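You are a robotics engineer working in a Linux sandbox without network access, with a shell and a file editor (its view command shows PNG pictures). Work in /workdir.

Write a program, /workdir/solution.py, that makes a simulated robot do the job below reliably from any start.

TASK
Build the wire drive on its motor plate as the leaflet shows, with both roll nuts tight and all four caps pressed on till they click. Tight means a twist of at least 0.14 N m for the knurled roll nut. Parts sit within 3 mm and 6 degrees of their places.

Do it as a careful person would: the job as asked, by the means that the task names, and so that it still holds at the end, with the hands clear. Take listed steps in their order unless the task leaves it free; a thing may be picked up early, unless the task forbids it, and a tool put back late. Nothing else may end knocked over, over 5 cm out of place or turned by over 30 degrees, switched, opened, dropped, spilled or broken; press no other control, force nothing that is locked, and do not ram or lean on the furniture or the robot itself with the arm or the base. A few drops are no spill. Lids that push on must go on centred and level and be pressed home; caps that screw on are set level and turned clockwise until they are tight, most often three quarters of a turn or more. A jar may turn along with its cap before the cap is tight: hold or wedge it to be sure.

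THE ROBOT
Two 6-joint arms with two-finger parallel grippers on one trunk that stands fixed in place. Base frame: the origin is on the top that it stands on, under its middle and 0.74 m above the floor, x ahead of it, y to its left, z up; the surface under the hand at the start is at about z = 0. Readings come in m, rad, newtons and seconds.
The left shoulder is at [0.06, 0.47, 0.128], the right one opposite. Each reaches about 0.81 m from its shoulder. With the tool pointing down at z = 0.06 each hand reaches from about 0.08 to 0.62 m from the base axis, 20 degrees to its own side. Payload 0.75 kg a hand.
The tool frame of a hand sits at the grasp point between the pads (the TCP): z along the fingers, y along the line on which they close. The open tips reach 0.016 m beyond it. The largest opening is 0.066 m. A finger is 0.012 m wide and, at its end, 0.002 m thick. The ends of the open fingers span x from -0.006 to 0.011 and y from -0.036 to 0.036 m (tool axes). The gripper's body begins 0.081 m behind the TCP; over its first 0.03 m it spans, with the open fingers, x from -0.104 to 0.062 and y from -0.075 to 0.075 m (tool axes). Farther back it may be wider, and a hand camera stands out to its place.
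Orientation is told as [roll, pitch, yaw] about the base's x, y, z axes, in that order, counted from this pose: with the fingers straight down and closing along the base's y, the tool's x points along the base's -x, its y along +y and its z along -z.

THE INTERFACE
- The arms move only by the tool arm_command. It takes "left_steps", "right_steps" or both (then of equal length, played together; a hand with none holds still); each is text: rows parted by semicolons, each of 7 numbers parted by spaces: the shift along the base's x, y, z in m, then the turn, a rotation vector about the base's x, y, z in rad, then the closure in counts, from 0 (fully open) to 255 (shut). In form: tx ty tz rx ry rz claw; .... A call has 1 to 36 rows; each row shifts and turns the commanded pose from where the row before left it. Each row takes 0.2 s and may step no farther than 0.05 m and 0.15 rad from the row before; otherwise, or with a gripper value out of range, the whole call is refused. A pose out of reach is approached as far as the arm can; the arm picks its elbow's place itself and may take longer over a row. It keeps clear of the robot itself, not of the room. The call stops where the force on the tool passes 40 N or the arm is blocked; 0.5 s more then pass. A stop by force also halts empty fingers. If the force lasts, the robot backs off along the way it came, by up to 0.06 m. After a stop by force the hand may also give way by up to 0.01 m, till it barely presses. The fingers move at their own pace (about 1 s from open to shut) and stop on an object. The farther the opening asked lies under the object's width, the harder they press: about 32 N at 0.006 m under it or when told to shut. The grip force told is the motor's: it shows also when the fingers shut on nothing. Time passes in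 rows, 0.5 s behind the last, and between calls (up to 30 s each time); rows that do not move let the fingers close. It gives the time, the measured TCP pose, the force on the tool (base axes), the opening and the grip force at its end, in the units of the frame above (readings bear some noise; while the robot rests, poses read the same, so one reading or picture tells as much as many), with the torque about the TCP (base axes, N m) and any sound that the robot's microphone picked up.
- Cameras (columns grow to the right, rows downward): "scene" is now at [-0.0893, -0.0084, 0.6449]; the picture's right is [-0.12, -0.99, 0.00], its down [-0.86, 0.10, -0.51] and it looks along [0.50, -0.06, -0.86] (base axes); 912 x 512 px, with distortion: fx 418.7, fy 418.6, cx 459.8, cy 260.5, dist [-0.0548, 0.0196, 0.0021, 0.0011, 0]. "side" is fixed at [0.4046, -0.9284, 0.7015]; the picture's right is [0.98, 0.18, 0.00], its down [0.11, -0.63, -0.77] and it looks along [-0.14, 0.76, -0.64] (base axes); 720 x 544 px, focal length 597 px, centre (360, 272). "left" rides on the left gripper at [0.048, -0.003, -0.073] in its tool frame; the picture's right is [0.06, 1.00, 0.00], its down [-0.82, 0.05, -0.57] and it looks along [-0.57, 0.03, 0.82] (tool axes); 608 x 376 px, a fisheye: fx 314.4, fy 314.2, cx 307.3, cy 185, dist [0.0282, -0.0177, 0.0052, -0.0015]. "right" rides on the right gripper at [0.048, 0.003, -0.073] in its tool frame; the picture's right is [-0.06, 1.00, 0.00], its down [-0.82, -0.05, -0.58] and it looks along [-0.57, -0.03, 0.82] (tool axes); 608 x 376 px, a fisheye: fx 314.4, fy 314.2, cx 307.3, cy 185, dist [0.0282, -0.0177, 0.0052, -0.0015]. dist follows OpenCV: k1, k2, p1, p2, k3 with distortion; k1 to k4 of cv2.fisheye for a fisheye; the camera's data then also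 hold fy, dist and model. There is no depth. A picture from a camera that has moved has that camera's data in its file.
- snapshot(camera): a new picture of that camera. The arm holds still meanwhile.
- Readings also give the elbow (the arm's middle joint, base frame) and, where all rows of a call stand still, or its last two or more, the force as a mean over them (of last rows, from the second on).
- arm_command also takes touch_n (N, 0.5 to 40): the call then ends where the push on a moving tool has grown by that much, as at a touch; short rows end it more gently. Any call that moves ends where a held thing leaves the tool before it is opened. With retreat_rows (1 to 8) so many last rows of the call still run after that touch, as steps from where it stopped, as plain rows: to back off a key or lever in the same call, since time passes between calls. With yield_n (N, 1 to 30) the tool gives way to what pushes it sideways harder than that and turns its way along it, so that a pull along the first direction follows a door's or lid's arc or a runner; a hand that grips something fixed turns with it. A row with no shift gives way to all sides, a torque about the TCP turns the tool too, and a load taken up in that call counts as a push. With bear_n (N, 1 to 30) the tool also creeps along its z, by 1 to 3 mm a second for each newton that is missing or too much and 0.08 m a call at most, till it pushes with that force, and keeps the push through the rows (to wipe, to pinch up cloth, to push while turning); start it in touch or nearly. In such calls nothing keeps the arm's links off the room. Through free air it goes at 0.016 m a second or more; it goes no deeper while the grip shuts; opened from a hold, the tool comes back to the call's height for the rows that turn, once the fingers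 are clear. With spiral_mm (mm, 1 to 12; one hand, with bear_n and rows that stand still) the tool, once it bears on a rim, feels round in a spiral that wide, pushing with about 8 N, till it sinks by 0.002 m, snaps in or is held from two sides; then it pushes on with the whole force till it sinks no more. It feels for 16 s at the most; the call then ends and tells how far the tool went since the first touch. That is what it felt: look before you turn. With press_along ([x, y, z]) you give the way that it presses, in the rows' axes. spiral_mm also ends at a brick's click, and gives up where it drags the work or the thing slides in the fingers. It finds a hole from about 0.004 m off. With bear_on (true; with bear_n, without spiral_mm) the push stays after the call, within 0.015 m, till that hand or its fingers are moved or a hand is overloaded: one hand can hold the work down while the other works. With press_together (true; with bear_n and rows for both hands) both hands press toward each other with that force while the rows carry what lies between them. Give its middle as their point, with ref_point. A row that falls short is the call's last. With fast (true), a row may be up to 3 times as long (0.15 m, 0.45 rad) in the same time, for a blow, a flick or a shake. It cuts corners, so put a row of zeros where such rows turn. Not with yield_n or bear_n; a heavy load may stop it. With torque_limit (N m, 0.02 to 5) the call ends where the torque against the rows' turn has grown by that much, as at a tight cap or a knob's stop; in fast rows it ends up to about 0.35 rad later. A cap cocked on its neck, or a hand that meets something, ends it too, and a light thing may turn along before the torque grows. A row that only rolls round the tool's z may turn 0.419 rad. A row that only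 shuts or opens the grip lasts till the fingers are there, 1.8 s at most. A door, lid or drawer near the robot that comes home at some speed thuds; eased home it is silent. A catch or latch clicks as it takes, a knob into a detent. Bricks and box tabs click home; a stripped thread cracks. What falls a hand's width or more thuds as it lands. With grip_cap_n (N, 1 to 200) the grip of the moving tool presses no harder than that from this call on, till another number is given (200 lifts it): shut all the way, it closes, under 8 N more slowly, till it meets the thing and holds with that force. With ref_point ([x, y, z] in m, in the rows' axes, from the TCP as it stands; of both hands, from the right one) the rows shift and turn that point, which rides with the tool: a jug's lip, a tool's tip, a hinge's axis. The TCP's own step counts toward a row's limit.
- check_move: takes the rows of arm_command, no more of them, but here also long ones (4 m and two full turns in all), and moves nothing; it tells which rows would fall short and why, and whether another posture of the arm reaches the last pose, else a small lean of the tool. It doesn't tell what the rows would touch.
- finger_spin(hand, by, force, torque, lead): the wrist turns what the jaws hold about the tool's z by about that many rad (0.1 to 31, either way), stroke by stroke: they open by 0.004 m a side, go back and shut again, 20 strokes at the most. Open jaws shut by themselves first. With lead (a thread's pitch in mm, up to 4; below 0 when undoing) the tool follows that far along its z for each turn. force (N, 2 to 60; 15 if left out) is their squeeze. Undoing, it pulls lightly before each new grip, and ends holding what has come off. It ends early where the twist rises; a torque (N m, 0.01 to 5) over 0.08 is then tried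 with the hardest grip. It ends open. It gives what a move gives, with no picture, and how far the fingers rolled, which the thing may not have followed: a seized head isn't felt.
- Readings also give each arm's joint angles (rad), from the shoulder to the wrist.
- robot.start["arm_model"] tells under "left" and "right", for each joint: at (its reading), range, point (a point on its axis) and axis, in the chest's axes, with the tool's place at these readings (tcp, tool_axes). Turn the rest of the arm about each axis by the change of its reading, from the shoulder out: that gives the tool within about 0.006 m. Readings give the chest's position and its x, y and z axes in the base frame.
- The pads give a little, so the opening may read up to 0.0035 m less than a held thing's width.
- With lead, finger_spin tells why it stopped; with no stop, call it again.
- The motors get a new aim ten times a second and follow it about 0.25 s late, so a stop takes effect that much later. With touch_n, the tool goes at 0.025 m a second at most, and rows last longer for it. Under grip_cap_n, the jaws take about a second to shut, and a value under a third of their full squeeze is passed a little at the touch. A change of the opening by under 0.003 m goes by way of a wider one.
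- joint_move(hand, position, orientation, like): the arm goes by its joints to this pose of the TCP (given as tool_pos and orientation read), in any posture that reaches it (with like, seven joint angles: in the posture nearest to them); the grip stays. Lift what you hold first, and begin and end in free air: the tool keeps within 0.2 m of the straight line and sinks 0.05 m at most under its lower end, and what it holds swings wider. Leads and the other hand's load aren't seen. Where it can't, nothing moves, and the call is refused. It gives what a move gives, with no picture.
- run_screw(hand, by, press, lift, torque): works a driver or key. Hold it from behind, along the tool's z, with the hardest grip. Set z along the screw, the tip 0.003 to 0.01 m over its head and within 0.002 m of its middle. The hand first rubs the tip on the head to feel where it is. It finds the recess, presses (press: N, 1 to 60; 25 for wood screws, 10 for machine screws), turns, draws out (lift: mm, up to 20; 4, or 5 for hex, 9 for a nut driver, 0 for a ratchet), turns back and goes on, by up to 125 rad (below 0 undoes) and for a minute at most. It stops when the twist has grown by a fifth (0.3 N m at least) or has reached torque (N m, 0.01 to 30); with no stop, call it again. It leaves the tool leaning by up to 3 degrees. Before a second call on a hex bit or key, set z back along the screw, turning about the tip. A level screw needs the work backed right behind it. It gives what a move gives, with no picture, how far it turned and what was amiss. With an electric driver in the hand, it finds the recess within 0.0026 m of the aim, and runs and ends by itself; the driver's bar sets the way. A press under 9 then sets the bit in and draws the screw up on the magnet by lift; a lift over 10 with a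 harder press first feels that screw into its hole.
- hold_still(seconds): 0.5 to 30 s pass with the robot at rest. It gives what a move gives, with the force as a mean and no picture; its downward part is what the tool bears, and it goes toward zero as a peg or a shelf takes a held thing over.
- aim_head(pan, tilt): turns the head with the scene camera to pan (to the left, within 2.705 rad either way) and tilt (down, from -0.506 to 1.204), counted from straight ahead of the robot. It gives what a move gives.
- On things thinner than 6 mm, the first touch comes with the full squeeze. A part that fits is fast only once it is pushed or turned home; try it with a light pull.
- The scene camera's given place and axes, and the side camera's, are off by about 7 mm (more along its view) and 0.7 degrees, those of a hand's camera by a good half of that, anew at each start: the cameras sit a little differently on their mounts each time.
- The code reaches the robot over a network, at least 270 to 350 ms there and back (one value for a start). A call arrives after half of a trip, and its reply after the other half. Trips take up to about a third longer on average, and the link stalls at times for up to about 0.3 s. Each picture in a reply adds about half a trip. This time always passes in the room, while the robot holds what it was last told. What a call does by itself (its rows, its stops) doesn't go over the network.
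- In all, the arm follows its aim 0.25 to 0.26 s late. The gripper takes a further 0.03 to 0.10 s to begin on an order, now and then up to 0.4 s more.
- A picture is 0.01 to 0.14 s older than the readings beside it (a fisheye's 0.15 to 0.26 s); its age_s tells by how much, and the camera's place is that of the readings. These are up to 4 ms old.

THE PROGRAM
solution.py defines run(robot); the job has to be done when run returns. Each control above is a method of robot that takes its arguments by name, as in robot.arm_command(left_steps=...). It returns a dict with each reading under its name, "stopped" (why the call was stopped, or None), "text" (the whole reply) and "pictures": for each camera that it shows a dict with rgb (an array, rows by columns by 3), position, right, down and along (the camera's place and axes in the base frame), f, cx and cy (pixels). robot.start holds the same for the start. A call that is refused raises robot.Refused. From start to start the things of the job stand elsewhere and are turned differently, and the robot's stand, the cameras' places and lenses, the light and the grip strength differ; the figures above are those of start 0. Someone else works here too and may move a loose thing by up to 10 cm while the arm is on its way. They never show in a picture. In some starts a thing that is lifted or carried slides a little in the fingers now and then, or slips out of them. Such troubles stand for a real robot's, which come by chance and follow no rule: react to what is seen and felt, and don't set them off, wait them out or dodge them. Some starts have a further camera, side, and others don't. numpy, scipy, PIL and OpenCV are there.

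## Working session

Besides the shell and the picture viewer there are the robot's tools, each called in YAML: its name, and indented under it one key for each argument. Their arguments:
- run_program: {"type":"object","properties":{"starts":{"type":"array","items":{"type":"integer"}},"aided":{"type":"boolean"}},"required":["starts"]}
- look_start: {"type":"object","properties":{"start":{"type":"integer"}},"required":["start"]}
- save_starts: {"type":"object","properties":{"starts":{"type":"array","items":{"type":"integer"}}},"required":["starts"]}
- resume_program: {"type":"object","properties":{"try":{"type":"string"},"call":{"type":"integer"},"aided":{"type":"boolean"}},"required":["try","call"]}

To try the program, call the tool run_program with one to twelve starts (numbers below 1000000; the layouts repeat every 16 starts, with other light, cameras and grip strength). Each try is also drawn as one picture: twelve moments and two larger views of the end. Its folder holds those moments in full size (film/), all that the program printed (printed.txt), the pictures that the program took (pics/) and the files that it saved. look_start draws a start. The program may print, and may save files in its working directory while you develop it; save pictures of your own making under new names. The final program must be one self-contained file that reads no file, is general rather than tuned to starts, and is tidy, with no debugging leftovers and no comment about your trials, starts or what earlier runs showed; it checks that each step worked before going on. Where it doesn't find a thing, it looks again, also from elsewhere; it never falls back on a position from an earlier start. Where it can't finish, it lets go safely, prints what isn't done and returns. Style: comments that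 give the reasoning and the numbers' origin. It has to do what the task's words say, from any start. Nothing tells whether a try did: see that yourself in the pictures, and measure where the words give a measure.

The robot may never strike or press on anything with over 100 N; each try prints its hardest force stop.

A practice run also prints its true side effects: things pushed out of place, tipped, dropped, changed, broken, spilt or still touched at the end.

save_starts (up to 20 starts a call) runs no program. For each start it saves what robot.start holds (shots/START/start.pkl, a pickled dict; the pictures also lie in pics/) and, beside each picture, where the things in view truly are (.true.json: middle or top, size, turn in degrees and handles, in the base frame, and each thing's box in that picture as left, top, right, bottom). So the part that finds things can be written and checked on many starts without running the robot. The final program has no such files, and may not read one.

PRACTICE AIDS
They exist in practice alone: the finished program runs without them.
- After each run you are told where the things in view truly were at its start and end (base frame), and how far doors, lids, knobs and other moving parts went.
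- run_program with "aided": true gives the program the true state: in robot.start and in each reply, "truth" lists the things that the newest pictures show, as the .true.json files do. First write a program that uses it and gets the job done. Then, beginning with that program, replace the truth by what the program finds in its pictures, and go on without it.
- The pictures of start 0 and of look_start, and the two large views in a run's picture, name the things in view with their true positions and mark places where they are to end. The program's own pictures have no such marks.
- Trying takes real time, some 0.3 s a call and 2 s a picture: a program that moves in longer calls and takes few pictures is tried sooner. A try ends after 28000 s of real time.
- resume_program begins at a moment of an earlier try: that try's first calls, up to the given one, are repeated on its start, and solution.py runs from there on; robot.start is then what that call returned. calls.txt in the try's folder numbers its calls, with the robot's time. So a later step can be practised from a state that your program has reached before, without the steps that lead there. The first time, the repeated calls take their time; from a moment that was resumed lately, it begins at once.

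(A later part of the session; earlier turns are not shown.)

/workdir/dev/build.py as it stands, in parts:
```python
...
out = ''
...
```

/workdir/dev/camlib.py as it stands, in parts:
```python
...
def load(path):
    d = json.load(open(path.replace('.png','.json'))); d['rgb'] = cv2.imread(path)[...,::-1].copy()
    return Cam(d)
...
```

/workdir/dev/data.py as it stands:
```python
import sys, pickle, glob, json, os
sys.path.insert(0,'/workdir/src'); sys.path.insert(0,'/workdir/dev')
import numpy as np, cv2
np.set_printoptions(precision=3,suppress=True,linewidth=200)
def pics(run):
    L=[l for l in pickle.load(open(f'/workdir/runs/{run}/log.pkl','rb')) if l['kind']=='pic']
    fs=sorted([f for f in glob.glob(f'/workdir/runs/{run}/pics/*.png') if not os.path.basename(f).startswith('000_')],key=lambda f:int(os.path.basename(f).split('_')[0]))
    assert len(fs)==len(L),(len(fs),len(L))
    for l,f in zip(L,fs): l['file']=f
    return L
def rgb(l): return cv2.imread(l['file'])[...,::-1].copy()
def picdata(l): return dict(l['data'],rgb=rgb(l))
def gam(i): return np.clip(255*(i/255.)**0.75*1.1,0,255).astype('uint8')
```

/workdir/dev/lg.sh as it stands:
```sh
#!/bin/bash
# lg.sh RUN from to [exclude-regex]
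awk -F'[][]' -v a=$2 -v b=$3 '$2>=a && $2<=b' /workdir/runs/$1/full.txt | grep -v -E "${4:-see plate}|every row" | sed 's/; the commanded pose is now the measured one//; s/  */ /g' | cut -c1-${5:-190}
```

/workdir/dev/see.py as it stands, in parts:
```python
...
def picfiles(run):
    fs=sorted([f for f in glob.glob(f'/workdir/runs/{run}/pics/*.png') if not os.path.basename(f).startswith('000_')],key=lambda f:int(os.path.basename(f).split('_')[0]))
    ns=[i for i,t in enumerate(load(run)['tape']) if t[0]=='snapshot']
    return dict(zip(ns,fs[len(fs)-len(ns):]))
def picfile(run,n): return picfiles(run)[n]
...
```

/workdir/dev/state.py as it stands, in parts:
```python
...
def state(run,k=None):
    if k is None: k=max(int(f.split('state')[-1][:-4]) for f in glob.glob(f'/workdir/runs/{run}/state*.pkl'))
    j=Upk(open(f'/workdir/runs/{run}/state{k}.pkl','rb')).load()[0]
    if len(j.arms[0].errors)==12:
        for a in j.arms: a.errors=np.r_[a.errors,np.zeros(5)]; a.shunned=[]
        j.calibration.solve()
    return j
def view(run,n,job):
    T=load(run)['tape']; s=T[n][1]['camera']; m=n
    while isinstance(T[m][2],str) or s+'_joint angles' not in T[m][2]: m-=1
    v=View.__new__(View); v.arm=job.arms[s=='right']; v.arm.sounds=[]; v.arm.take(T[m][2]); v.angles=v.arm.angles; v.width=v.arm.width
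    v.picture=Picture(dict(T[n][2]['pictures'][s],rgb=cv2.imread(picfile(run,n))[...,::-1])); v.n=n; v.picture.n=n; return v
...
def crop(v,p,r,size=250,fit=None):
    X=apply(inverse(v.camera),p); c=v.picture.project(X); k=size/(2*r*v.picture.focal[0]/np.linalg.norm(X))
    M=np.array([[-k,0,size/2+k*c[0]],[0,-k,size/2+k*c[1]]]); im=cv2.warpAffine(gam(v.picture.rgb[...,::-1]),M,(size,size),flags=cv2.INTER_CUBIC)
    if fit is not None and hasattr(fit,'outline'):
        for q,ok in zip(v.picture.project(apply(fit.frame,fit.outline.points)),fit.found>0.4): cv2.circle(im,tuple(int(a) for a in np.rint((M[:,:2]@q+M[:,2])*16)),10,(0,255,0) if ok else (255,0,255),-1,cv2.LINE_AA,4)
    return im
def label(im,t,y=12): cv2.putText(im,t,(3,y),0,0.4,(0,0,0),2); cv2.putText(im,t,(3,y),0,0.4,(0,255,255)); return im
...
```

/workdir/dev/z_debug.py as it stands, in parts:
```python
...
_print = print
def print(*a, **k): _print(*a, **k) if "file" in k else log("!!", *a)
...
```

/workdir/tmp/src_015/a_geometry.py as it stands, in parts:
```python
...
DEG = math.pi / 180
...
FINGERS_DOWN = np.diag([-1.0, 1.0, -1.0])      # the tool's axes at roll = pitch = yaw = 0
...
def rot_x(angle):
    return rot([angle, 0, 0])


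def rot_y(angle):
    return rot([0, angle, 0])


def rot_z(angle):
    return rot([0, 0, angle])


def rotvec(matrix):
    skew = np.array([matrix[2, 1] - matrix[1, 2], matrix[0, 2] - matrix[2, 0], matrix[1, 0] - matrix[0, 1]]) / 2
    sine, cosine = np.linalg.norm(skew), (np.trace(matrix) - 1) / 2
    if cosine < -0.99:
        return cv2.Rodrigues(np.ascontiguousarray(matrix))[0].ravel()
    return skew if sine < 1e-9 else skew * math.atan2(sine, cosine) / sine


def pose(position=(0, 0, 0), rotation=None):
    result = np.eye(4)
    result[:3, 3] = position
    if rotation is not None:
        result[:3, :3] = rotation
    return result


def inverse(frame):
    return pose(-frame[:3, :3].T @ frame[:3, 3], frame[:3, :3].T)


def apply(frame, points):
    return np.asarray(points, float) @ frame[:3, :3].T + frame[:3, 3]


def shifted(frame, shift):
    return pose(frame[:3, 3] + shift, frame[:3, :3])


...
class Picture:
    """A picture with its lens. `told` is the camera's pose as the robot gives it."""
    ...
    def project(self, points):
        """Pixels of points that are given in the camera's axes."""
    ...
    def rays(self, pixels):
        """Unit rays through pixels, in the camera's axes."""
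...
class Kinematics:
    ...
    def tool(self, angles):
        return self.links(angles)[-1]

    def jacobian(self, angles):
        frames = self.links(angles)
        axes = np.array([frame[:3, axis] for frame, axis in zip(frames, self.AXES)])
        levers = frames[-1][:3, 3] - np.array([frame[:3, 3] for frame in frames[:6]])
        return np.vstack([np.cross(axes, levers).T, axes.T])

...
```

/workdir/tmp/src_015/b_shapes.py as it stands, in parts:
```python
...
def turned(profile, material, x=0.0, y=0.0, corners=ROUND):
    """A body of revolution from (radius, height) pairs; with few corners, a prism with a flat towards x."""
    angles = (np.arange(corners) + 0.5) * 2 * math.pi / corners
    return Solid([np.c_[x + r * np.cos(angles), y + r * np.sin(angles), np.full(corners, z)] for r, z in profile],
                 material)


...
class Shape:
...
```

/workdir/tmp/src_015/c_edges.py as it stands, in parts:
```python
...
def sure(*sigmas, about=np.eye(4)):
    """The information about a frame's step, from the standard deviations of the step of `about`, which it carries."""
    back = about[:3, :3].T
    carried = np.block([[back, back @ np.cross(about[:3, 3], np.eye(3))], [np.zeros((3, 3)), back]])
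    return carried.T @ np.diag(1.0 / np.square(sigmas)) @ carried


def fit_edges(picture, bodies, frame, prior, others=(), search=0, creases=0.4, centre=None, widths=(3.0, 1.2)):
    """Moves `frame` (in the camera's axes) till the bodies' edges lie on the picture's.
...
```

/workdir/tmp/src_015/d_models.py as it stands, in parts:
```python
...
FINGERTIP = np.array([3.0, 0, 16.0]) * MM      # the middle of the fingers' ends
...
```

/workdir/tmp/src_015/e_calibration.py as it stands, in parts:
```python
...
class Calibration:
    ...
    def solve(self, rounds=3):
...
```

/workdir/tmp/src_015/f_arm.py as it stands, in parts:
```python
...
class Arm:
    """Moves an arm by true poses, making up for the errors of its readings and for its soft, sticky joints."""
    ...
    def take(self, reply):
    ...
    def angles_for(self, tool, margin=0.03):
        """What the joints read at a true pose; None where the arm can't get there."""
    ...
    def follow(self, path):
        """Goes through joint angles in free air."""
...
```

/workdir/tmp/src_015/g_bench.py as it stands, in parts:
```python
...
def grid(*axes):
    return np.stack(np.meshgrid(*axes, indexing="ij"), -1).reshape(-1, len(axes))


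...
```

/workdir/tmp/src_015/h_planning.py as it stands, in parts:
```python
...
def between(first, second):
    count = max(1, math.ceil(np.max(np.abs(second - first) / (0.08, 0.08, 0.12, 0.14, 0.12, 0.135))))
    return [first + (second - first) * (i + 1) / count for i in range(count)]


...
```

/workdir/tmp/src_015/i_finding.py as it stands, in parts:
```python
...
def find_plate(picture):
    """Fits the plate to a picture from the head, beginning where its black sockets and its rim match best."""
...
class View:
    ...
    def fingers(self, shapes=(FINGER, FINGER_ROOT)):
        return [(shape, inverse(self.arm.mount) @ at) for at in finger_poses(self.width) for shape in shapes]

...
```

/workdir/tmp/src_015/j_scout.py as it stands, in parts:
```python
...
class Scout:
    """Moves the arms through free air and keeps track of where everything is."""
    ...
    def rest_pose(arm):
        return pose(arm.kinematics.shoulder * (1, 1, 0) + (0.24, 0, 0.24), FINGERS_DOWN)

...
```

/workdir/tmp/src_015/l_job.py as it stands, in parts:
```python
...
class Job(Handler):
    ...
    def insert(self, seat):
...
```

```bash
cd /workdir/dev; cat > t_force.py <<'E'
from state import *
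np.set_printoptions(suppress=True,linewidth=200,precision=1)
run=sys.argv[1]; j=state(run); T=load(run)['tape']
for n in range(int(sys.argv[2]),int(sys.argv[3])):
    name,kw,r=T[n]
    if name!='joint_move': print(n,name); continue
    a=j.arms[kw['hand']=='right']; a.take(r)
    aim=a.kinematics.solve(pose(kw['position'],rot_z(kw['orientation'][2])@rot_y(kw['orientation'][1])@rot_x(kw['orientation'][0])@FINGERS_DOWN))
    lag=aim-a.angles; Jm=a.kinematics.jacobian(a.angles+a.errors[:6])
    print(n,kw['hand'][0],(inverse(j.bench.plate.frame)@a.tool)[:3,3]*1000,'F',a.force,'lag',lag*1000,'snap'*('snap' in r['text']))
C=Jm[:3]@np.diag(1/a.STIFFNESS)@Jm[:3].T; print('q',a.angles.round(2),'C z',C[:,2]*1e4,'(mm/10N)  K z',np.linalg.inv(C)[:,2]/100,'N/10mm', 'play',(a.lag(a.angles,np.zeros(6))-a.lag(a.angles,np.ones(6)))*1000,'sag',a.lag(a.angles,np.zeros(6))*1000)
E
python3 t_force.py 015_start8 1156 1177; python3 t_force.py 015_start15 919 936;  python3 t_force.py 015_start14 1250 1265
```

```text
1156 check_move
1157 l [19.7 41.  59.4] F [ 14.1 -25.8   4.2] lag [  4.3 -41.7   3.8  -8.7  -3.8   4.5] 
1158 l [18.8 40.8 54.7] F [ 14.7 -24.6   4.2] lag [ -4.7 -34.8  -7.9   3.3   4.   -0.8] 
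1159 snapshot
1160 l [18.4 40.1 51.7] F [ 14.3 -26.1   4.4] lag [ -2.7 -35.9  -2.6   1.3   1.9   1.2] 
1161 l [18.2 40.4 48.8] F [ 13.5 -23.9   3.6] lag [ -2.7 -33.6  -3.2   1.3   0.1   3.2] 
1162 l [17.9 39.9 44.6] F [ 13.7 -23.7   3.2] lag [ -1.7 -35.3  -4.2   1.3   2.8   3.2] 
1163 l [17.7 40.2 42. ] F [ 13.8 -23.7   4.9] lag [ -1.7 -32.1  -5.5   1.3   1.9   4.2] 
1164 l [17.7 40.2 42. ] F [ 12.5 -22.3   4.7] lag [ -1.7 -33.1   5.7   1.3  -8.3  -0.8] 
1165 arm_command
1166 arm_command
1167 l [18.1 40.4 68.8] F [-10.   19.5  -6.6] lag [  0.   -5.8 -20.3  -2.    9.6  -2. ] 
1168 arm_command
1169 l [17.4 42.  64.2] F [ 14.8 -26.4   4.9] lag [  3.1 -34.9  -9.2  -5.    1.8   4.3] 
1170 l [16.4 41.  59.7] F [ 13.2 -25.3   4.9] lag [ -3.9 -32.4 -12.1   4.    6.2  -1.2] 
1171 l [16.7 40.5 56.7] F [ 13.5 -24.4   5. ] lag [ -3.9 -33.7  -6.4   4.    3.9   0.8] 
1172 l [16.5 40.9 53.8] F [ 10.9 -21.2   3.6] lag [ -3.9 -31.7  -6.5   4.    1.9   0.8] 
1173 l [17.  40.5 54.5] F [  9.  -16.6   4.3] lag [ -1.9 -30.1   6.4  -3.   -6.5   0.7] 
1174 l [16.1 39.9 54.1] F [ 11.  -20.6   8.5] lag [  0.1 -23.5   6.2  -3.   -6.    0.6] 
1175 l [16.  40.  53.7] F [ 10.7 -18.2  10.1] lag [  0.1 -21.6   8.2  -3.   -8.8   0.5] 
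1176 arm_command
q [-1.1  1.   0.5  0.1  1.6  2.3] C z [ 1.4 -2.3 15.8] (mm/10N)  K z [-0.7  1.3  6.6] N/10mm play [ 3.5 15.3  7.5  4.   5.   2.7] sag [ 0.  20.4  8.4  0.   1.   0. ]
919 snapshot
920 r [ 59.8 -20.9  52.2] F [3.1 4.3 5.2] lag [-0.1 -6.9 -3.6 -0.2 -1.5 -5.2] 
921 r [ 59.6 -21.2  48.6] F [1.4 2.7 5.3] lag [-0.1 -5.4 -5.  -0.7 -1.7 -4.2] 
922 r [ 59.7 -20.8  47. ] F [2.1 3.7 6.6] lag [-0.  -3.6 -0.6 -1.1 -4.8 -3.1] 
923 r [ 58.6 -20.3  46.6] F [ 2.8  4.9 11.1] lag [ -2.   -2.8   3.   -1.3 -10.1  -2.6] 
924 arm_command
925 arm_command
926 r [ 60.4 -19.1  72.2] F [-1.6 -0.1 -6.2] lag [  2.  -40.1  -4.2   1.1  -9.1  -5.3] 
927 arm_command
928 r [ 61.1 -17.6  68.2] F [3.1 1.9 4.4] lag [ 5.  -3.7 -3.3 -5.5 -4.   1.1] 
929 r [ 62.3 -17.9  61.6] F [1.4 3.5 5.5] lag [-2.  -6.8 -2.1  0.1 -3.   0.9] 
930 r [ 62.1 -18.1  56.8] F [2.1 4.2 4.2] lag [-1.9 -5.9 -6.5 -0.3  0.4  2.9] 
931 r [ 62.5 -18.   56.1] F [-0.1  0.3  5.2] lag [-1.9 -4.6  1.7  1.3 -7.  -3.2] 
932 r [ 63.1 -17.   54.5] F [ 7.2  9.5 13.3] lag [-1.9 -3.3  5.7  0.9 -5.3 -2.2] 
933 r [ 63.8 -16.5  55.5] F [ 5.9  7.9 16.8] lag [-1.8  2.1 10.6  2.5 -6.6  0.7] 
934 r [ 63.6 -16.6  54.3] F [ 4.6  7.3 15.6] lag [-1.8  6.1  7.8  2.2 -4.6  1.4] 
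935 arm_command
q [1.  0.8 0.8 0.  1.1 0.2] C z [ 4.   6.1 21.3] (mm/10N)  K z [-2.2 -3.3  6. ] N/10mm play [ 3.5 14.6  7.5  4.   5.   2.7] sag [ 0.  19.4  8.4  0.  11.   0. ]
1250 r [ 21.2 -39.1  61.2] F [0.8 3.2 3.9] lag [-7.1 -6.  -1.7 10.9 -1.2 -3.8] 
1251 snapshot
1252 r [ 21.8 -40.1  56.2] F [1.8 2.8 3.2] lag [-3.1 -6.1 -5.4  6.9  0.8 -5.3] 
1253 r [ 21.8 -40.1  53.5] F [1.2 1.2 4.1] lag [-3.1 -4.  -4.5  6.9 -0.2 -5.9] 
1254 r [ 21.9 -39.8  52.2] F [ 4.5  4.9 11. ] lag [-2.1 -2.8  2.3  4.  -7.1 -5.5] 
1255 r [ 22.9 -39.4  50.9] F [ 6.3  6.3 12.3] lag [-0.1 -1.6  3.3  2.  -4.2 -6.3] 
1256 r [ 24.3 -39.3  49. ] F [ 5.8  6.9 13.2] lag [ 1.9  0.8  6.8  2.1 -4.  -6. ] 
1257 r [ 24.3 -39.4  47.2] F [ 5.3  4.5 12.8] lag [ 1.9  2.2  6.5  2.1 -4.1 -5. ] 
1258 r [ 23.5 -40.2  45.2] F [ 4.1  2.8 12. ] lag [ 1.9  3.3  3.8  2.2 -6.4 -5.7] 
1259 r [ 23.6 -40.1  44.9] F [ 5.5  5.1 16.6] lag [  1.9   4.6   7.4   2.2 -10.2  -6.5] 
1260 r [ 21.7 -40.   52.2] F [-10.1 -11.7  -3.6] lag [  4.2  -8.5 -14.8  -0.4   5.2  -4.1] 
1261 r [ 23.1 -40.1  47.9] F [1.5 1.1 3.4] lag [-0.8 -9.8  3.4  5.7 -5.6 -4.1] 
1262 r [ 23.4 -40.2  45.3] F [3.3 4.7 8.3] lag [ 0.2 -8.4  5.9  4.7 -8.4 -4.6] 
1263 r [ 22.6 -39.9  44.7] F [ 5.7  5.8 15.5] lag [  0.3  -5.1  10.2   0.8 -15.8  -5.9] 
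1264 r [ 23.1 -39.3  45.6] F [ 4.6  3.3 18.1] lag [  0.3   3.4  13.4   0.9 -16.5  -5.5] 
q [ 0.9  0.7  1.   0.1  1.5 -2.4] C z [ 0.8  2.  12. ] (mm/10N)  K z [-0.7 -1.1  8.6] N/10mm play [ 3.5 13.9  7.5  4.   5.   2.7] sag [ 0.  18.3  8.3  0.  -2.4  0. ]
```

```bash
cd /workdir/dev; ./lg.sh 015_start14 1236 1252 "see plate" 150; python3 see.py 015_start14 1232 1238 1244 1248 cols=4 k=1.8 && echo ok
```

```text
[1236] at grip [-0.3 -0.1 0.6]
[1237] gripped 35.7 off [ 1.4 0.2 3. -1.1 -0.9 4.4] [-1.6 -0.5 2.7]
[1238] see held pressure roll 0.83 161 
[1238] moved in hand 246 [ 3.1 0.1 0.2 0. -0.1 0. ]
[1244] see held pressure roll 0.22 0.85 161 
[1244] moved in hand 342 [-0.2 -0. -5.2 -0. 0.1 0. ]
[1244] true held [1. 4. 4.] tilt 0
[1248] see held pressure roll 0.84 0.84 161 
[1248] true held [2. 4. 4.] tilt 0
[1248] over [-0.03 -1.16 0.01] learnt [ 0. 0. -0.1] bias [0. 0. 0.]
[1251] see held pressure roll 0.84 0.84 161 
[1251] true held [2. 3. 3.] tilt 0
[1251] over [-0.27 0.35 -0.96] learnt [ 0. -0.1 -0. ] bias [ 0.1 1. -0.1]
ok
```

View /workdir/tmp/a.png

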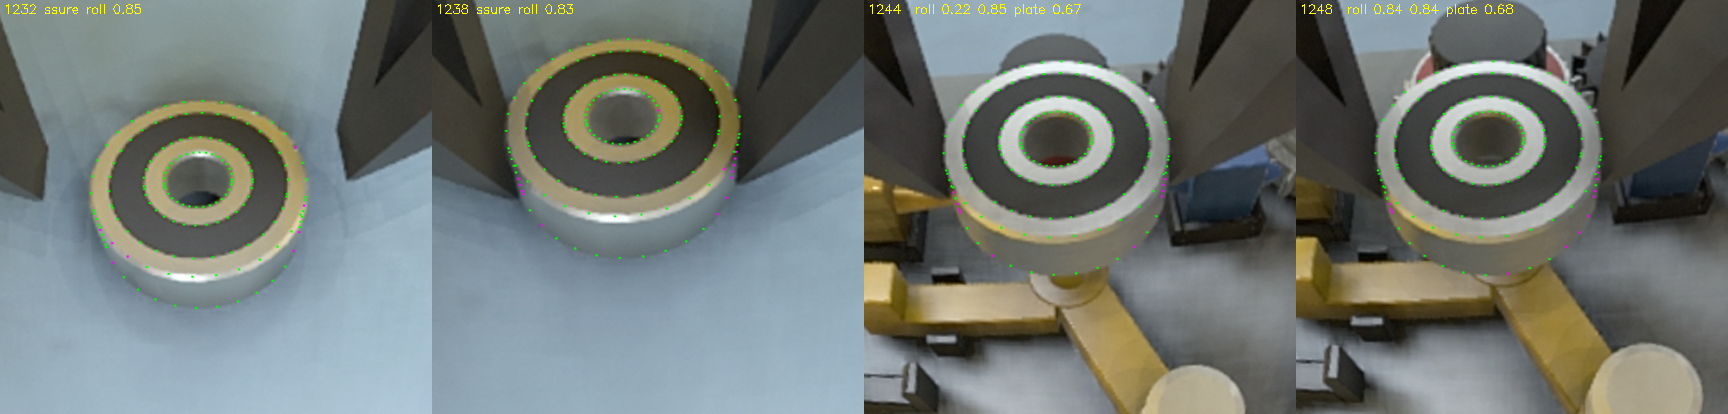

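```bash
cd /workdir; cat > dev/t_sink.py <<'E'
import re,glob,numpy as np
rows=[]
for f in glob.glob('/workdir/runs/015_*/full.txt'):
    L=open(f).read().split('\n'); num=lambda s:np.array(re.findall(r'\[([^\[\]]*)\]',s)[1].split(),float)
    for i,l in enumerate(L):
        if ' gripped ' in l and 'at grip' in L[i-1] and 'moved in hand' in L[i+2]:
            rows.append([num(L[i-1])[2],*num(l)[:3],*num(L[i+2])[:3]])
R=np.array(rows); sink=R[:,3]+R[:,0]
print(len(R),'sink',np.percentile(sink,[0,2,10,50,90,98,100]).round(1))
for lo,hi in ((-9,-1),(-1,-.3),(-.3,.3),(.3,1),(1,2),(2,9)):
    m=(sink>=lo)&(sink<hi); print(lo,hi,m.sum(),R[m,4].mean().round(2),R[m,4].std().round(2))
E
python3 dev/t_sink.py 2>/dev/null; python3 - <<'E'
import json
for c in ('scene','side'):
    t=json.load(open(f'/workdir/shots/13/pics/000_{c}.true.json')); t=t['things'] if isinstance(t,dict) else t
    print([(u['name'][:12],u.get('centre',u.get('top'))) for u in t if 'cap' in u['name'] or 'plate' in u['name']])
E
```

```text
272 sink [-0.2  0.   0.3  1.   2.1  3.3  4. ]
-9 -1 0 nan nan
-1 -0.3 0 nan nan
-0.3 0.3 22 -0.05 0.45
0.3 1 111 0.23 0.49
1 2 108 0.6 0.51
2 9 31 1.11 0.9
[('pivot cap', [0.386, 0.372, 0.007])]
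[('pivot cap', [0.386, 0.372, 0.007])]
```

```bash
cd /workdir; python3 - <<'E'
import cv2,numpy as np,glob
a=cv2.imread('shots/13/pics/000_side.png'); fs=sorted(glob.glob('runs/015_start13/pics/*scene.png')); b=cv2.imread(fs[-1])
a=cv2.resize(a[100:500,60:700],None,fx=1.425,fy=1.425); print(a.shape,b.shape)
cv2.imwrite('tmp/a.png',np.vstack([a[:,:912],b]))
E
ls runs/015_start13/film | head -20
```

```text
(570, 912, 3) (512, 912, 3)
00_0s.png
01_70s.png
02_127s.png
03_283s.png
04_558s.png
05_773s.png
06_1063s.png
07_1309s.png
08_1801s.png
09_2466s.png
10_2736s.png
11_3058s.png
```

View /workdir/tmp/a.png

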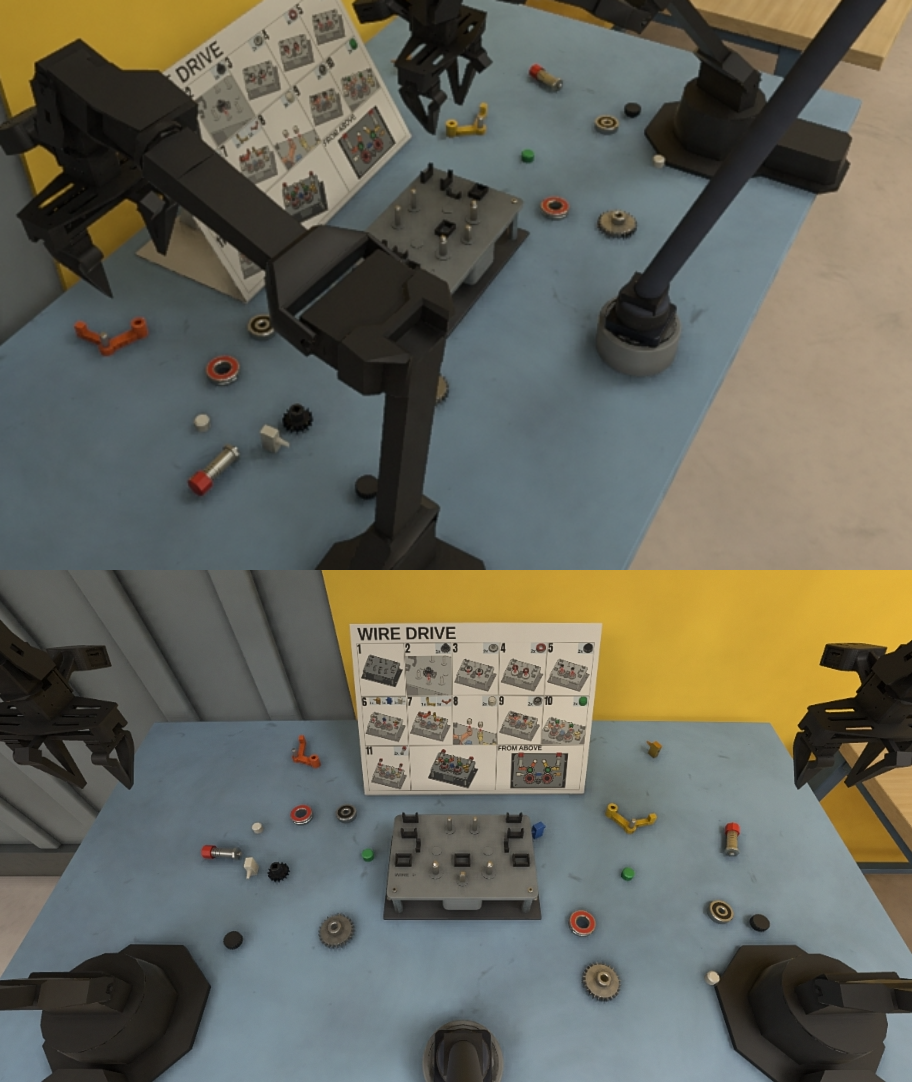

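```bash
cd /workdir/dev; cat > t_foot.py <<'E'
from state import *
np.set_printoptions(suppress=True,linewidth=200,precision=3)
run='015_start13'; j=state(run,0); T=load(run)['tape']
n=[i for i,t in enumerate(T) if t[0]=='snapshot' and t[1]['camera']=='scene'][-1]
P=Picture(dict(T[n][2]['pictures']['scene'],rgb=cv2.imread(picfile(run,n))[...,::-1]))
cam=j.bench.plate.frame@inverse(find_plate(P).frame)
for c in (cam,P.told):
  r=c[:3,:3]@P.rays(np.array([713,977-570.])); p=c[:3,3]+r*(0.008-c[2,3])/r[2]; print(p,p-j.arms[1].kinematics.shoulder)
ims=[]
for n in picfiles(run):
    if T[n][1]['camera']!='right' or not 55<n<230: continue
    v=view(run,n,j); X=apply(inverse(v.camera),p); px=v.picture.project(X)
    if X[2]>0 and np.linalg.norm(X)<0.4 and 20<px[0]<590 and 20<px[1]<356:
        im=gam(v.picture.rgb[...,::-1]).copy()
        for s,at in j.bench.robot_bodies[2:]:
            for q in v.picture.project(apply(inverse(v.camera)@at,s.cloud)): cv2.circle(im,tuple(int(a) for a in q),1,(0,255,0),-1)
        cv2.circle(im,tuple(int(a) for a in px),25,(0,0,255),1); ims.append(label(im,str(n)))
print(len(ims)); plot.grid(ims[:6],3,'/workdir/tmp/a.png')
E
python3 t_foot.py; cat ../src/b_shapes.py | sed -n 1,75p
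```

```text
[ 0.112 -0.371  0.008] [ 0.052  0.099 -0.12 ]
[ 0.114 -0.37   0.008] [ 0.054  0.1   -0.12 ]
9
from a_geometry import *


# ----------------------------------------------------------------------------------------------
# Shapes: rigid sets of convex solids, used to predict pictures and to check clearances
# ----------------------------------------------------------------------------------------------

# Rough colours under white light. Only the sense of the contrast between two of them is relied on.
COLOURS = {
    "table": (140, 165, 190), "plate": (135, 135, 130), "steel": (160, 158, 150), "black": (45, 45, 45),
    "base": (70, 70, 70), "hole": (60, 60, 60), "white": (225, 220, 210), "red": (210, 65, 55),
    "orange": (225, 100, 40), "yellow": (225, 180, 40), "brass": (185, 135, 35), "blue": (55, 95, 170),
    "green": (45, 150, 70), "finger": (50, 50, 50), "unknown": (128, 128, 128),
}
MATERIALS = list(COLOURS)
MATERIAL = {name: index for index, name in enumerate(MATERIALS)}
ROUND = 32                                     # corners of a ring that stands for a circle


class Solid:
    """The convex body through a stack of rings with equally many corners (in mm)."""

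    def __init__(self, rings, material, spacing=1.6):
        self.rings = np.array(rings, float) * MM
        self.material = MATERIAL[material]
        self.spacing = spacing * MM
        self.corners = self.rings.reshape(-1, 3)
        self.centre = self.corners.mean(axis=0)
        self.radius = np.linalg.norm(self.corners - self.centre, axis=1).max()
        here, beside = self.rings, np.roll(self.rings, -1, axis=1)
        sides = np.cross(beside[1:] - here[:-1], here[1:] - beside[:-1]).reshape(-1, 3)
        ends = np.cross(here[[0, -1]], beside[[0, -1]]).sum(axis=1)
        anchors = np.vstack([here[:-1].reshape(-1, 3), here[[0, -1], 0]])
        normals = unit(np.vstack([sides, ends]) * 1e6)
        self.normals = normals * np.sign(np.sum(normals * (anchors - self.centre), axis=1))[:, None]
        self.offsets = np.sum(self.normals * anchors, axis=1)

    def moved(self, position=(0, 0, 0), rotation=None):
        return Solid(apply(pose(position, rotation), self.rings / MM), MATERIALS[self.material], self.spacing / MM)

    def edge_samples(self):
        """Rows of point, tangent, the two faces' normals, and 1 where the edge is only a facet of a round side."""
        count, corners = self.rings.shape[:2]
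        smooth = corners == ROUND
        sides = self.normals[:-2].reshape(count - 1, corners, 3)
        rows = []

        def line(start, end, first, second, facet):
            number = max(1, int(np.linalg.norm(end - start) / self.spacing + 0.31))
            for i in range(number):
                rows.append(np.r_[start + (end - start) * (i + 0.5) / number, unit(end - start), first, second, facet])

        for i, ring in enumerate(self.rings):
            stride = max(1, int(self.spacing / (np.linalg.norm(ring[1] - ring[0]) + 1e-9) + 0.31))
            for j in range(corners):
                below = sides[i - 1, j] if i > 0 else self.normals[-2]
                above = sides[i, j] if i < count - 1 else self.normals[-1]
                if not smooth:
                    line(ring[j], ring[(j + 1) % corners], below, above, 0)
                elif j % stride == 0:
                    rows.append(np.r_[ring[j], unit(ring[(j + 1) % corners] - ring[j - 1]), below, above, 0])
                if i < count - 1:
                    line(ring[j], self.rings[i + 1, j], sides[i, j - 1], sides[i, j], smooth)
        return np.array(rows)


def rectangle(x0, x1, y0, y1, z):
    return [(x0, y0, z), (x1, y0, z), (x1, y1, z), (x0, y1, z)]


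def block(x0, x1, y0, y1, z0, z1, material, spacing=1.6):
    return Solid([rectangle(x0, x1, y0, y1, z0), rectangle(x0, x1, y0, y1, z1)], material, spacing)


def turned(profile, material, x=0.0, y=0.0, corners=ROUND):
```

View /workdir/tmp/a.png

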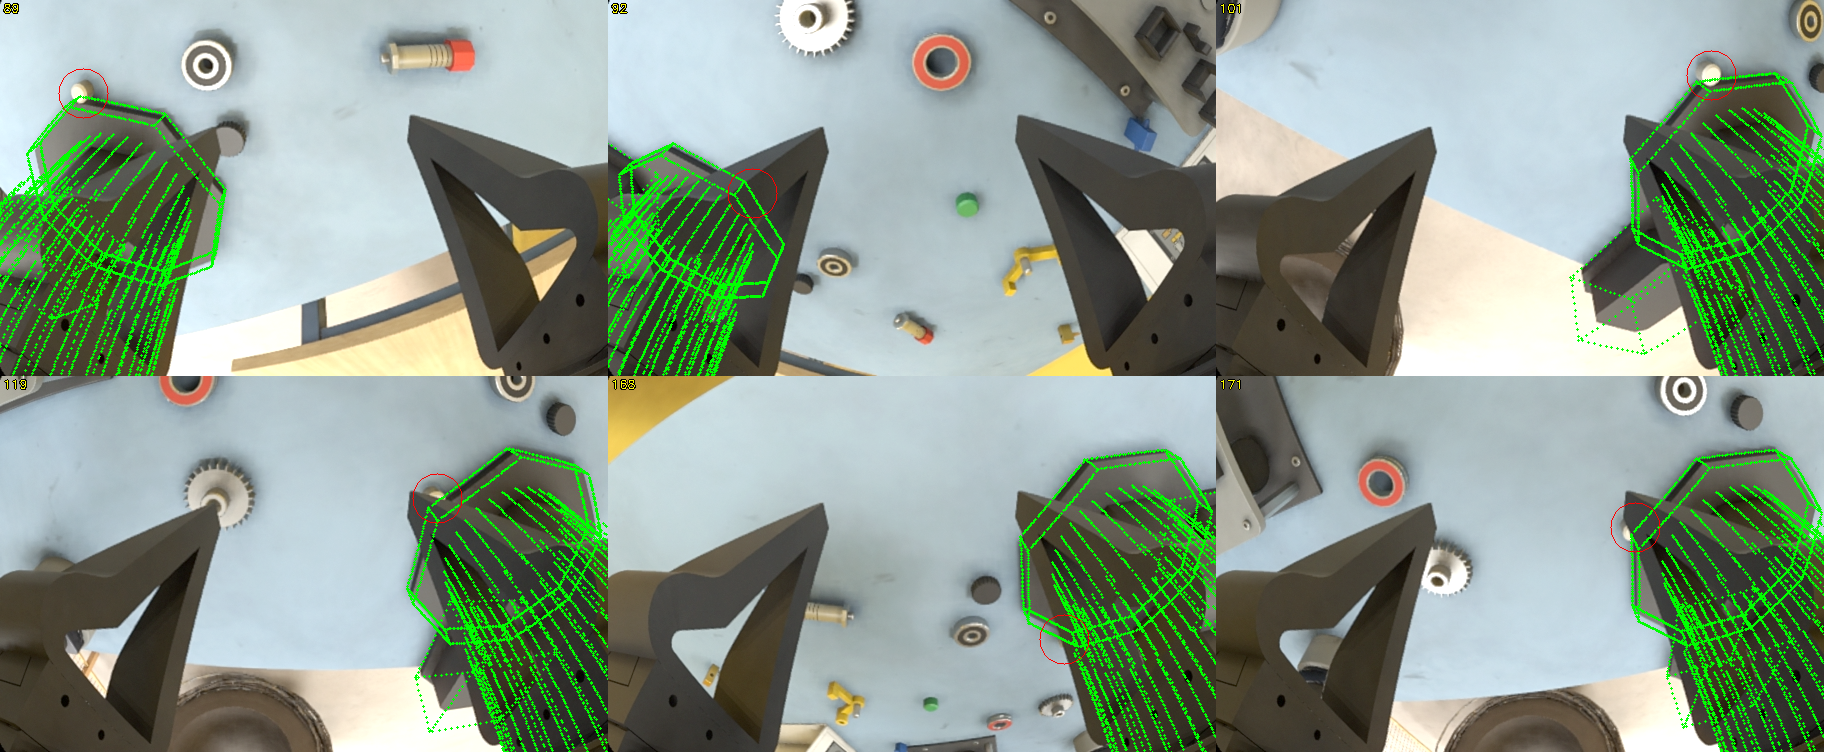

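```bash
cd /workdir; grep -h "check_move.*short" runs/015_start*/full.txt | cut -c1-420 | awk 'NR%4==1' | head -8; sed -n '/^class Kinematics/,$p' src/a_geometry.py | head -75; cat dev/build.py
```

```text
[1037]       ~ check_move left hand would fall short: row 2 (row 2: the arm would meet the robot's body; short by 0.033 m and 0.0 rad; no clear posture reaches the last pose from here; it does with the tool turned by [0.262, 0.07, 0.0] rad about the base axes)
[804]       ~ check_move left hand would fall short: row 2 (row 2: the arm would meet the robot's body; short by 0.004 m and 0.0 rad; no clear posture reaches the last pose from here; it does with the tool turned by [0.244, 0.087, 0.0] rad about the base axes)
[894]       ~ check_move right hand would fall short: row 1, 2 (row 1: the arm would meet the robot's body; short by 0.008 m and 0.0 rad; no clear posture reaches the last pose from here; it does with the tool turned by [-0.14, 0.227, 0.0] rad about the base axes)
class Kinematics:
    """Waist, shoulder, elbow and a spherical wrist, with lengths and limits from robot.start."""

    JOINTS = [0, 1, 3, 4, 5, 6]                # the third entry of arm_model is a dummy
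    AXES = (2, 1, 1, 2, 1, 2)                  # each joint turns about its link's z or y

    def __init__(self, start, side):
        model = start["arm_model"][side]
        chest = np.array(start["chest position"], float)
        points = np.array(model["point"], float)[self.JOINTS] + chest
        left, _, right = np.linalg.svd(np.array(model["tool_axes"], float).T)
        tool = pose(np.array(model["tcp"]) + chest, left @ right)
        self.shoulder = points[1]
        self.upper_arm = np.linalg.norm(points[2] - points[1])
        self.forearm = np.linalg.norm(points[4] - points[2])
        self.hand = np.linalg.norm(tool[:3, 3] - points[4])
        angles = self.solve(tool)
        self.signs = np.sign(np.sum(self.jacobian(angles)[3:].T * np.array(model["axis"])[self.JOINTS], axis=1))
        self.zero = angles - self.signs * np.array(model["at"])[self.JOINTS]
        self.limits = np.sort([self.from_readings(end) for end in np.transpose(model["range"])], axis=0).T

    def from_readings(self, readings):
        return self.zero + self.signs * np.array(readings, float)[self.JOINTS]

    def links(self, angles):
        """The frame behind each joint, and last the tool's."""
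        frames, frame = [], pose(self.shoulder)
        for axis, length, angle in zip(self.AXES, (0, 0, self.upper_arm, self.forearm, 0, 0), angles):
            c, s = math.cos(angle), math.sin(angle)
            if axis == 2:
                frame = frame @ np.array([[c, -s, 0, 0], [s, c, 0, 0], [0, 0, 1, length], [0, 0, 0, 1]])
            else:
                frame = frame @ np.array([[c, 0, s, 0], [0, 1, 0, 0], [-s, 0, c, length], [0, 0, 0, 1]])
            frames.append(frame)
        return frames + [shifted(frame, frame[:3, 2] * self.hand)]

    def tool(self, angles):
        return self.links(angles)[-1]

    def jacobian(self, angles):
        frames = self.links(angles)
        axes = np.array([frame[:3, axis] for frame, axis in zip(frames, self.AXES)])
        levers = frames[-1][:3, 3] - np.array([frame[:3, 3] for frame in frames[:6]])
        return np.vstack([np.cross(axes, levers).T, axes.T])

    def solve(self, tool):
        """Joint angles with the elbow up, or None out of reach."""
        wrist = tool[:3, 3] - tool[:3, 2] * self.hand - self.shoulder
        cosine = (wrist @ wrist - self.upper_arm ** 2 - self.forearm ** 2) / (2 * self.upper_arm * self.forearm)
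        if cosine > 1.01:
            return None
        elbow = math.acos(min(cosine, 0.9999))
        waist = math.atan2(wrist[1], wrist[0])
        shoulder = (math.atan2(math.hypot(wrist[0], wrist[1]), wrist[2])
                    - math.atan2(self.forearm * math.sin(elbow), self.upper_arm + self.forearm * math.cos(elbow)))
        rest = (rot_z(waist) @ rot_y(shoulder + elbow)).T @ tool[:3, :3]
        return np.array([waist, shoulder, elbow, math.atan2(rest[1, 2], rest[0, 2]),
                         math.acos(np.clip(rest[2, 2], -1, 1)), math.atan2(rest[2, 1], -rest[2, 0])])

    def within_limits(self, angles, margin):
        return (angles is not None and np.all(angles > self.limits[:, 0] + margin)
                and np.all(angles < self.limits[:, 1] - margin))
"""build.py [final] [python statements appended to a dev build]"""
import sys, glob, re
final = sys.argv[1:2] == ['final']
out = ''
for f in sorted(glob.glob('/workdir/src/[a-z]_*.py')):
    s = re.sub(r'^from [a-z]_\w+ import \*\n', '', open(f).read())
    if final: s = ''.join(l for l in s.splitlines(True) if not l.rstrip().endswith('# dev'))
    out += s
if not final: out += open('/workdir/dev/z_debug.py').read() + '\n'.join(sys.argv[1:]) + '\n'
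open('/workdir/solution.py', 'w').write(out); compile(out, 'solution.py', 'exec'); print(len(out.splitlines()), 'lines')
```

```bash
cd /workdir; cat > tmp/probe.py <<'E'
def _run(robot):
    arm = Arm(robot, "right"); K = arm.kinematics; out = []
    rest = arm.angles_for(Scout.rest_pose(arm)); d = np.r_[arm.angles[0], rest[1:5], arm.angles[5]]
    arm.follow(between(arm.angles, d) + between(d, rest))
    _print(K.limits.round(2).tolist(), K.upper_arm, K.forearm, K.hand)
    for az, r, lean, yaw in grid([0, 62, 90], [.105, .115, .125, .14, .155, .17, .19], [0, 15, 30, 45, 60], [0, 90, 180]):
        if yaw == 90 and lean > 30: continue
        H = rot_z(az * DEG); turn = H @ rot_y(lean * DEG) @ rot_z(yaw * 0.94 * DEG) @ FINGERS_DOWN
        tip = K.shoulder * (1, 1, 0) + H @ (r, 0, 0.006); tool = pose(tip - turn @ FINGERTIP, turn); q = arm.angles_for(tool, 0.0)
        if q is None: out.append((az, r, lean, yaw, tool, K.solve(tool), None)); continue
        way = [K.tool(arm.aim), shifted(tool, H @ (0.1, 0, 0.1)), shifted(tool, H @ (0.08, 0, 0)), tool]
        rows = ["%f %f %f %f %f %f 115" % (*(b - a)[:3, 3], *rotvec(b[:3, :3] @ a[:3, :3].T)) for a, b in zip(way, way[1:])]
        half = pose(way[1][:3, 3], H @ rot_z(yaw * 0.47 * DEG) @ FINGERS_DOWN); way.insert(1, half)
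        rows = ["%f %f %f %f %f %f 115" % (*(b - a)[:3, 3], *rotvec(b[:3, :3] @ a[:3, :3].T)) for a, b in zip(way, way[1:])]
        out.append((az, r, lean, yaw, tool, q, robot.check_move(right_steps="; ".join(rows))["text"]))
    pickle.dump(out, open("probe.pkl", "wb"))
E
python3 dev/build.py "$(cat tmp/probe.py)"
```

```text
2128 lines
```

run_program:
  starts: [13]
  aided: true

```text
start 13: the program ran to its end; ended at 98 s after 276 calls; force stops 0; side effects: none; picture: runs/016_start13/film.png
truly, at the start (base frame, m): motor pinion middle [0.294, 0.311, 0.012], turned 101.0 degrees; inlet guide middle [0.291, 0.355, 0.015], turned -176.0 degrees; middle guide middle [0.374, -0.134, 0.015], turned 118.0 degrees; outlet guide middle [0.587, -0.395, 0.015], turned 29.0 degrees; drive gear middle [0.189, 0.195, 0.011], turned 38.0 degrees; grooved feed roll middle [0.416, 0.297, 0.006], turned 19.0 degrees; pressure arm middle [0.578, 0.32, 0.015], turned -175.0 degrees; smooth pressure roll middle [0.419, 0.214, 0.006], turned -77.0 degrees; spring tensioner middle [0.329, 0.417, 0.011], turned -4.0 degrees; drive gear middle [0.111, -0.202, 0.011], turned 7.0 degrees; grooved feed roll middle [0.201, -0.187, 0.006], turned 154.0 degrees; pressure arm middle [0.408, -0.311, 0.015], turned -77.0 degrees; smooth pressure roll middle [0.219, -0.414, 0.006], turned -89.0 degrees; spring tensioner middle [0.355, -0.481, 0.011], turned -111.0 degrees; knurled roll nut middle [0.17, 0.352, 0.008], turned 36.0 degrees; pivot cap middle [0.386, 0.372, 0.007], turned -54.0 degrees
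truly, at the end (base frame, m): motor pinion middle [0.294, 0.311, 0.012], turned 101.0 degrees; inlet guide middle [0.291, 0.355, 0.015], turned -176.0 degrees; middle guide middle [0.374, -0.134, 0.015], turned 118.0 degrees; outlet guide middle [0.587, -0.395, 0.015], turned 29.0 degrees; drive gear middle [0.189, 0.195, 0.011], turned 38.0 degrees; grooved feed roll middle [0.416, 0.297, 0.006], turned 19.0 degrees; pressure arm middle [0.578, 0.32, 0.015], turned -175.0 degrees; smooth pressure roll middle [0.419, 0.214, 0.006], turned -77.0 degrees; spring tensioner middle [0.329, 0.417, 0.011], turned -4.0 degrees; drive gear middle [0.111, -0.202, 0.011], turned 7.0 degrees; grooved feed roll middle [0.201, -0.187, 0.006], turned 154.0 degrees; pressure arm middle [0.408, -0.311, 0.015], turned -77.0 degrees; smooth pressure roll middle [0.219, -0.414, 0.006], turned -89.0 degrees; spring tensioner middle [0.355, -0.481, 0.011], turned -111.0 degrees; knurled roll nut middle [0.17, 0.352, 0.008], turned 36.0 degrees; pivot cap middle [0.386, 0.372, 0.007], turned -54.0 degrees
[[-3.05, 3.05], [-1.62, 1.42], [-0.16, 2.91], [-3.06, 3.05], [-1.83, 2.2], [-3.05, 3.05]] 0.30586555870185844 0.3000128163929001 0.19972686349111876
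t=8 real=62 cpu=2
```

```bash
cd /workdir; cat > dev/t_probe.py <<'E'
import pickle,re,collections,numpy as np
O=pickle.load(open('/workdir/runs/016_start13/probe.pkl','rb'))
T=collections.defaultdict(list)
for az,r,lean,yaw,tool,q,t in O:
    s='  -  ' if t is None else ' ok  ' if 'short' not in t else '%s%3.0f '%(re.search(r'row (\d)',t)[1]+('b' if 'body' in t else '?'),1000*float(re.search(r'short by ([\d.]+)',t)[1]))
    T[yaw,lean].append(s[:5]+(' | ' if r>0.18 else ' '))
for k in sorted(T): print('%3d %2d'%k,''.join(T[k]))
print(set(re.sub(r'[-\d.]+','',t)[:150] for *_,t in O if t))
E
python3 dev/t_probe.py
```

```text
  0  0 4b 30 4b 20 4b 11  ok    ok    ok    ok   | 4b 30 4b 20 4b 10  ok    ok    ok    ok   | 4b 29 4b 19 4b  9  ok    ok    ok    ok   | 
  0 15 4b 12  ok    ok    ok    ok    ok    ok   | 4b 13  ok    ok    ok    ok    ok    ok   | 4b 10  ok    ok    ok    ok    ok    ok   | 
  0 30  ok    ok    ok    ok    ok    ok    ok   | 4b  5  ok    ok    ok    ok    ok    ok   |  ok    ok    ok    ok    ok    ok    ok   | 
  0 45  ok    ok    ok    ok    ok    ok    ok   |  ok    ok    ok    ok    ok    ok    ok   |  ok    ok    ok    ok    ok    ok   3b 37 | 
  0 60  ok    ok    ok    ok    ok    ok    ok   |  ok    ok    ok    ok    ok    ok    ok   |  ok    ok    ok    ok    ok   3b 78 3b 82 | 
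 90  0 4b 69 4b 59 4b 49 4b 34 4b 19 4b  4  ok   | 4b 69 4b 60 4b 50 4b 36 4b 20 4b  5  ok   | 4b 66 4b 56 4b 46 4b 31 4b 16  ok    ok   | 
 90 15 4b 50 4b 40 4b 30 4b 15  ok    ok    ok   | 4b 51 4b 41 4b 31 4b 16  ok    ok    ok   | 4b 46 4b 37 4b 28 4b 13  ok    ok    ok   | 
 90 30 4b 33 4b 24 4b 14  ok    ok    ok    ok   | 4b 36 4b 26 4b 16  ok    ok    ok    ok   | 4b 36 4b 26 4b 15  ok    ok    ok    ok   | 
180  0 4b 55 4b 45 4b 34 4b 19 4b  4  ok    ok   | 4b 55 4b 45 4b 35 4b 21 4b  6  ok    ok   | 4b 55 4b 45 4b 35 4b 20 4b  5  ok    ok   | 
180 15 4b 24 4b 14 4b  4  ok    ok    ok    ok   | 4b 25 4b 15 4b  5  ok    ok    ok    ok   | 4b 14  ok    ok    ok    ok    ok    ok   | 
180 30 4b 12  ok    ok    ok    ok    ok    ok   | 4b 12  ok    ok    ok    ok    ok    ok   |  ok    ok    ok    ok    ok    ok    ok   | 
180 45 4b  6  ok    ok    ok    ok    ok    ok   | 4b  6  ok    ok    ok    ok    ok    ok   |  ok    ok    ok    ok    ok    ok    ok   | 
180 60  ok    ok    ok    ok    ok    ok    ok   |  ok    ok    ok    ok    ok    ok    ok   |  ok    ok    ok    ok    ok    ok    ok   | 
{"right hand would fall short: row  (row : the arm would meet the robot's body; short by  m and  rad; no clear posture reaches the last pose from here; ", "right hand would fall short: row ,  (row : the arm would meet the robot's body; short by  m and  rad; another posture of the arm reaches the last pose", "right hand would fall short: row  (row : the arm would meet the robot's body; short by  m and  rad; no clear posture reaches the last pose from here)", 'every row is in reach', "right hand would fall short: row  (row : the arm would meet the robot's body; short by  m and  rad; another posture of the arm reaches the last pose)"}
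```

```bash
cd /workdir/dev; sed -n '75,133p' ../src/b_shapes.py; cat > t_foot2.py <<'E'
from state import *
ims=[]
for run,ns in (('015_start13',(89,101,119,163)),):
    j=state(run,0)
    for n in ns:
        v=view(run,n,j); at=j.bench.robot_bodies[2][1]
        s=Shape([turned([(105, 0), (105, 15)], "base", corners=8)])
        f=fit_edges(v.picture,[(s,np.eye(4))],inverse(v.camera)@at,sure(*[1e-5]*6),v.fingers(),widths=(1.2,))
        ims.append(crop(v,at[:3,3]+(0.06,0.06,0.01),0.075,450,f))
plot.grid(ims,4,'/workdir/tmp/a.png')
E
python3 t_foot2.py
```

```text
def turned(profile, material, x=0.0, y=0.0, corners=ROUND):
    """A body of revolution from (radius, height) pairs; with few corners, a prism with a flat towards x."""
    angles = (np.arange(corners) + 0.5) * 2 * math.pi / corners
    return Solid([np.c_[x + r * np.cos(angles), y + r * np.sin(angles), np.full(corners, z)] for r, z in profile],
                 material)


def disc(radius, z0, z1, material, x=0.0, y=0.0):
    return turned([(radius, z0), (radius, z1)], material, x, y)


class Shape:
    def __init__(self, solids):
        self.solids = list(solids)
        self.corners = np.vstack([solid.corners for solid in self.solids])
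        self.centre = (self.corners.min(axis=0) + self.corners.max(axis=0)) / 2
        self.radius = np.linalg.norm(self.corners - self.centre, axis=1).max()
        samples = [solid.edge_samples() for solid in self.solids]
        self.edges = np.vstack(samples)
        self.edge_solid = np.repeat(np.arange(len(samples)), [len(rows) for rows in samples])
        points = np.vstack([self.corners, self.edges[:, :3]])
        self.cloud = points[np.unique(np.rint(points / (2.5 * MM)), axis=0, return_index=True)[1]]

    def distance(self, points):
        """A lower bound of each point's distance from the shape; negative inside."""
        result = np.full(len(points), np.inf)
        for solid in self.solids:
            result = np.minimum(result, (points @ solid.normals.T - solid.offsets).max(axis=1))
        return result


def cast(bodies, rays):
    """What each ray from the origin meets first among (shape, pose) pairs.

    Gives the range, the body's and the solid's index (-1 for nothing), the material and the face's normal.
    """
    count = len(rays)
    depth, normal = np.full(count, np.inf), np.zeros((count, 3))
    body_index, solid_index = np.full(count, -1), np.full(count, -1)
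    material = np.full(count, MATERIAL["table"])
    for b, (shape, frame) in enumerate(bodies):
        origin, local = inverse(frame)[:3, 3], rays @ frame[:3, :3]
        for s, solid in enumerate(shape.solids):
            towards = solid.centre - origin
            along = local @ towards
            near = np.flatnonzero((towards @ towards - along * along < solid.radius ** 2) & (along > -solid.radius))
            if not len(near):
                continue
            slope = local[near] @ solid.normals.T
            slope[slope == 0] = 1e-12
            reach = (solid.offsets - solid.normals @ origin) / slope
            entries = np.where(slope < 0, reach, -np.inf)
            face, enter = entries.argmax(axis=1), entries.max(axis=1)
            leave = np.where(slope > 0, reach, np.inf).min(axis=1)
            hit = (enter < leave) & (leave > 0) & (enter < depth[near])
            rows = near[hit]
            depth[rows], body_index[rows], solid_index[rows], material[rows] = enter[hit], b, s, solid.material
            normal[rows] = solid.normals[face[hit]] @ frame[:3, :3].T
    return depth, body_index, solid_index, material, normalTraceback (most recent call last):
  File "/workdir/dev/t_foot2.py", line 6, in <module>
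    v=view(run,n,j); at=j.bench.robot_bodies[2][1]
  File "/workdir/dev/state.py", line 14, in view
    T=load(run)['tape']; s=T[n][1]['camera']; m=n
                           ~~~~~~~^^^^^^^^^^
KeyError: 'camera'
```

```bash
cd /workdir/dev; sed -i 's/119,163/119,168/' t_foot2.py; python3 t_foot2.py && echo ok
```

```text
ok
```

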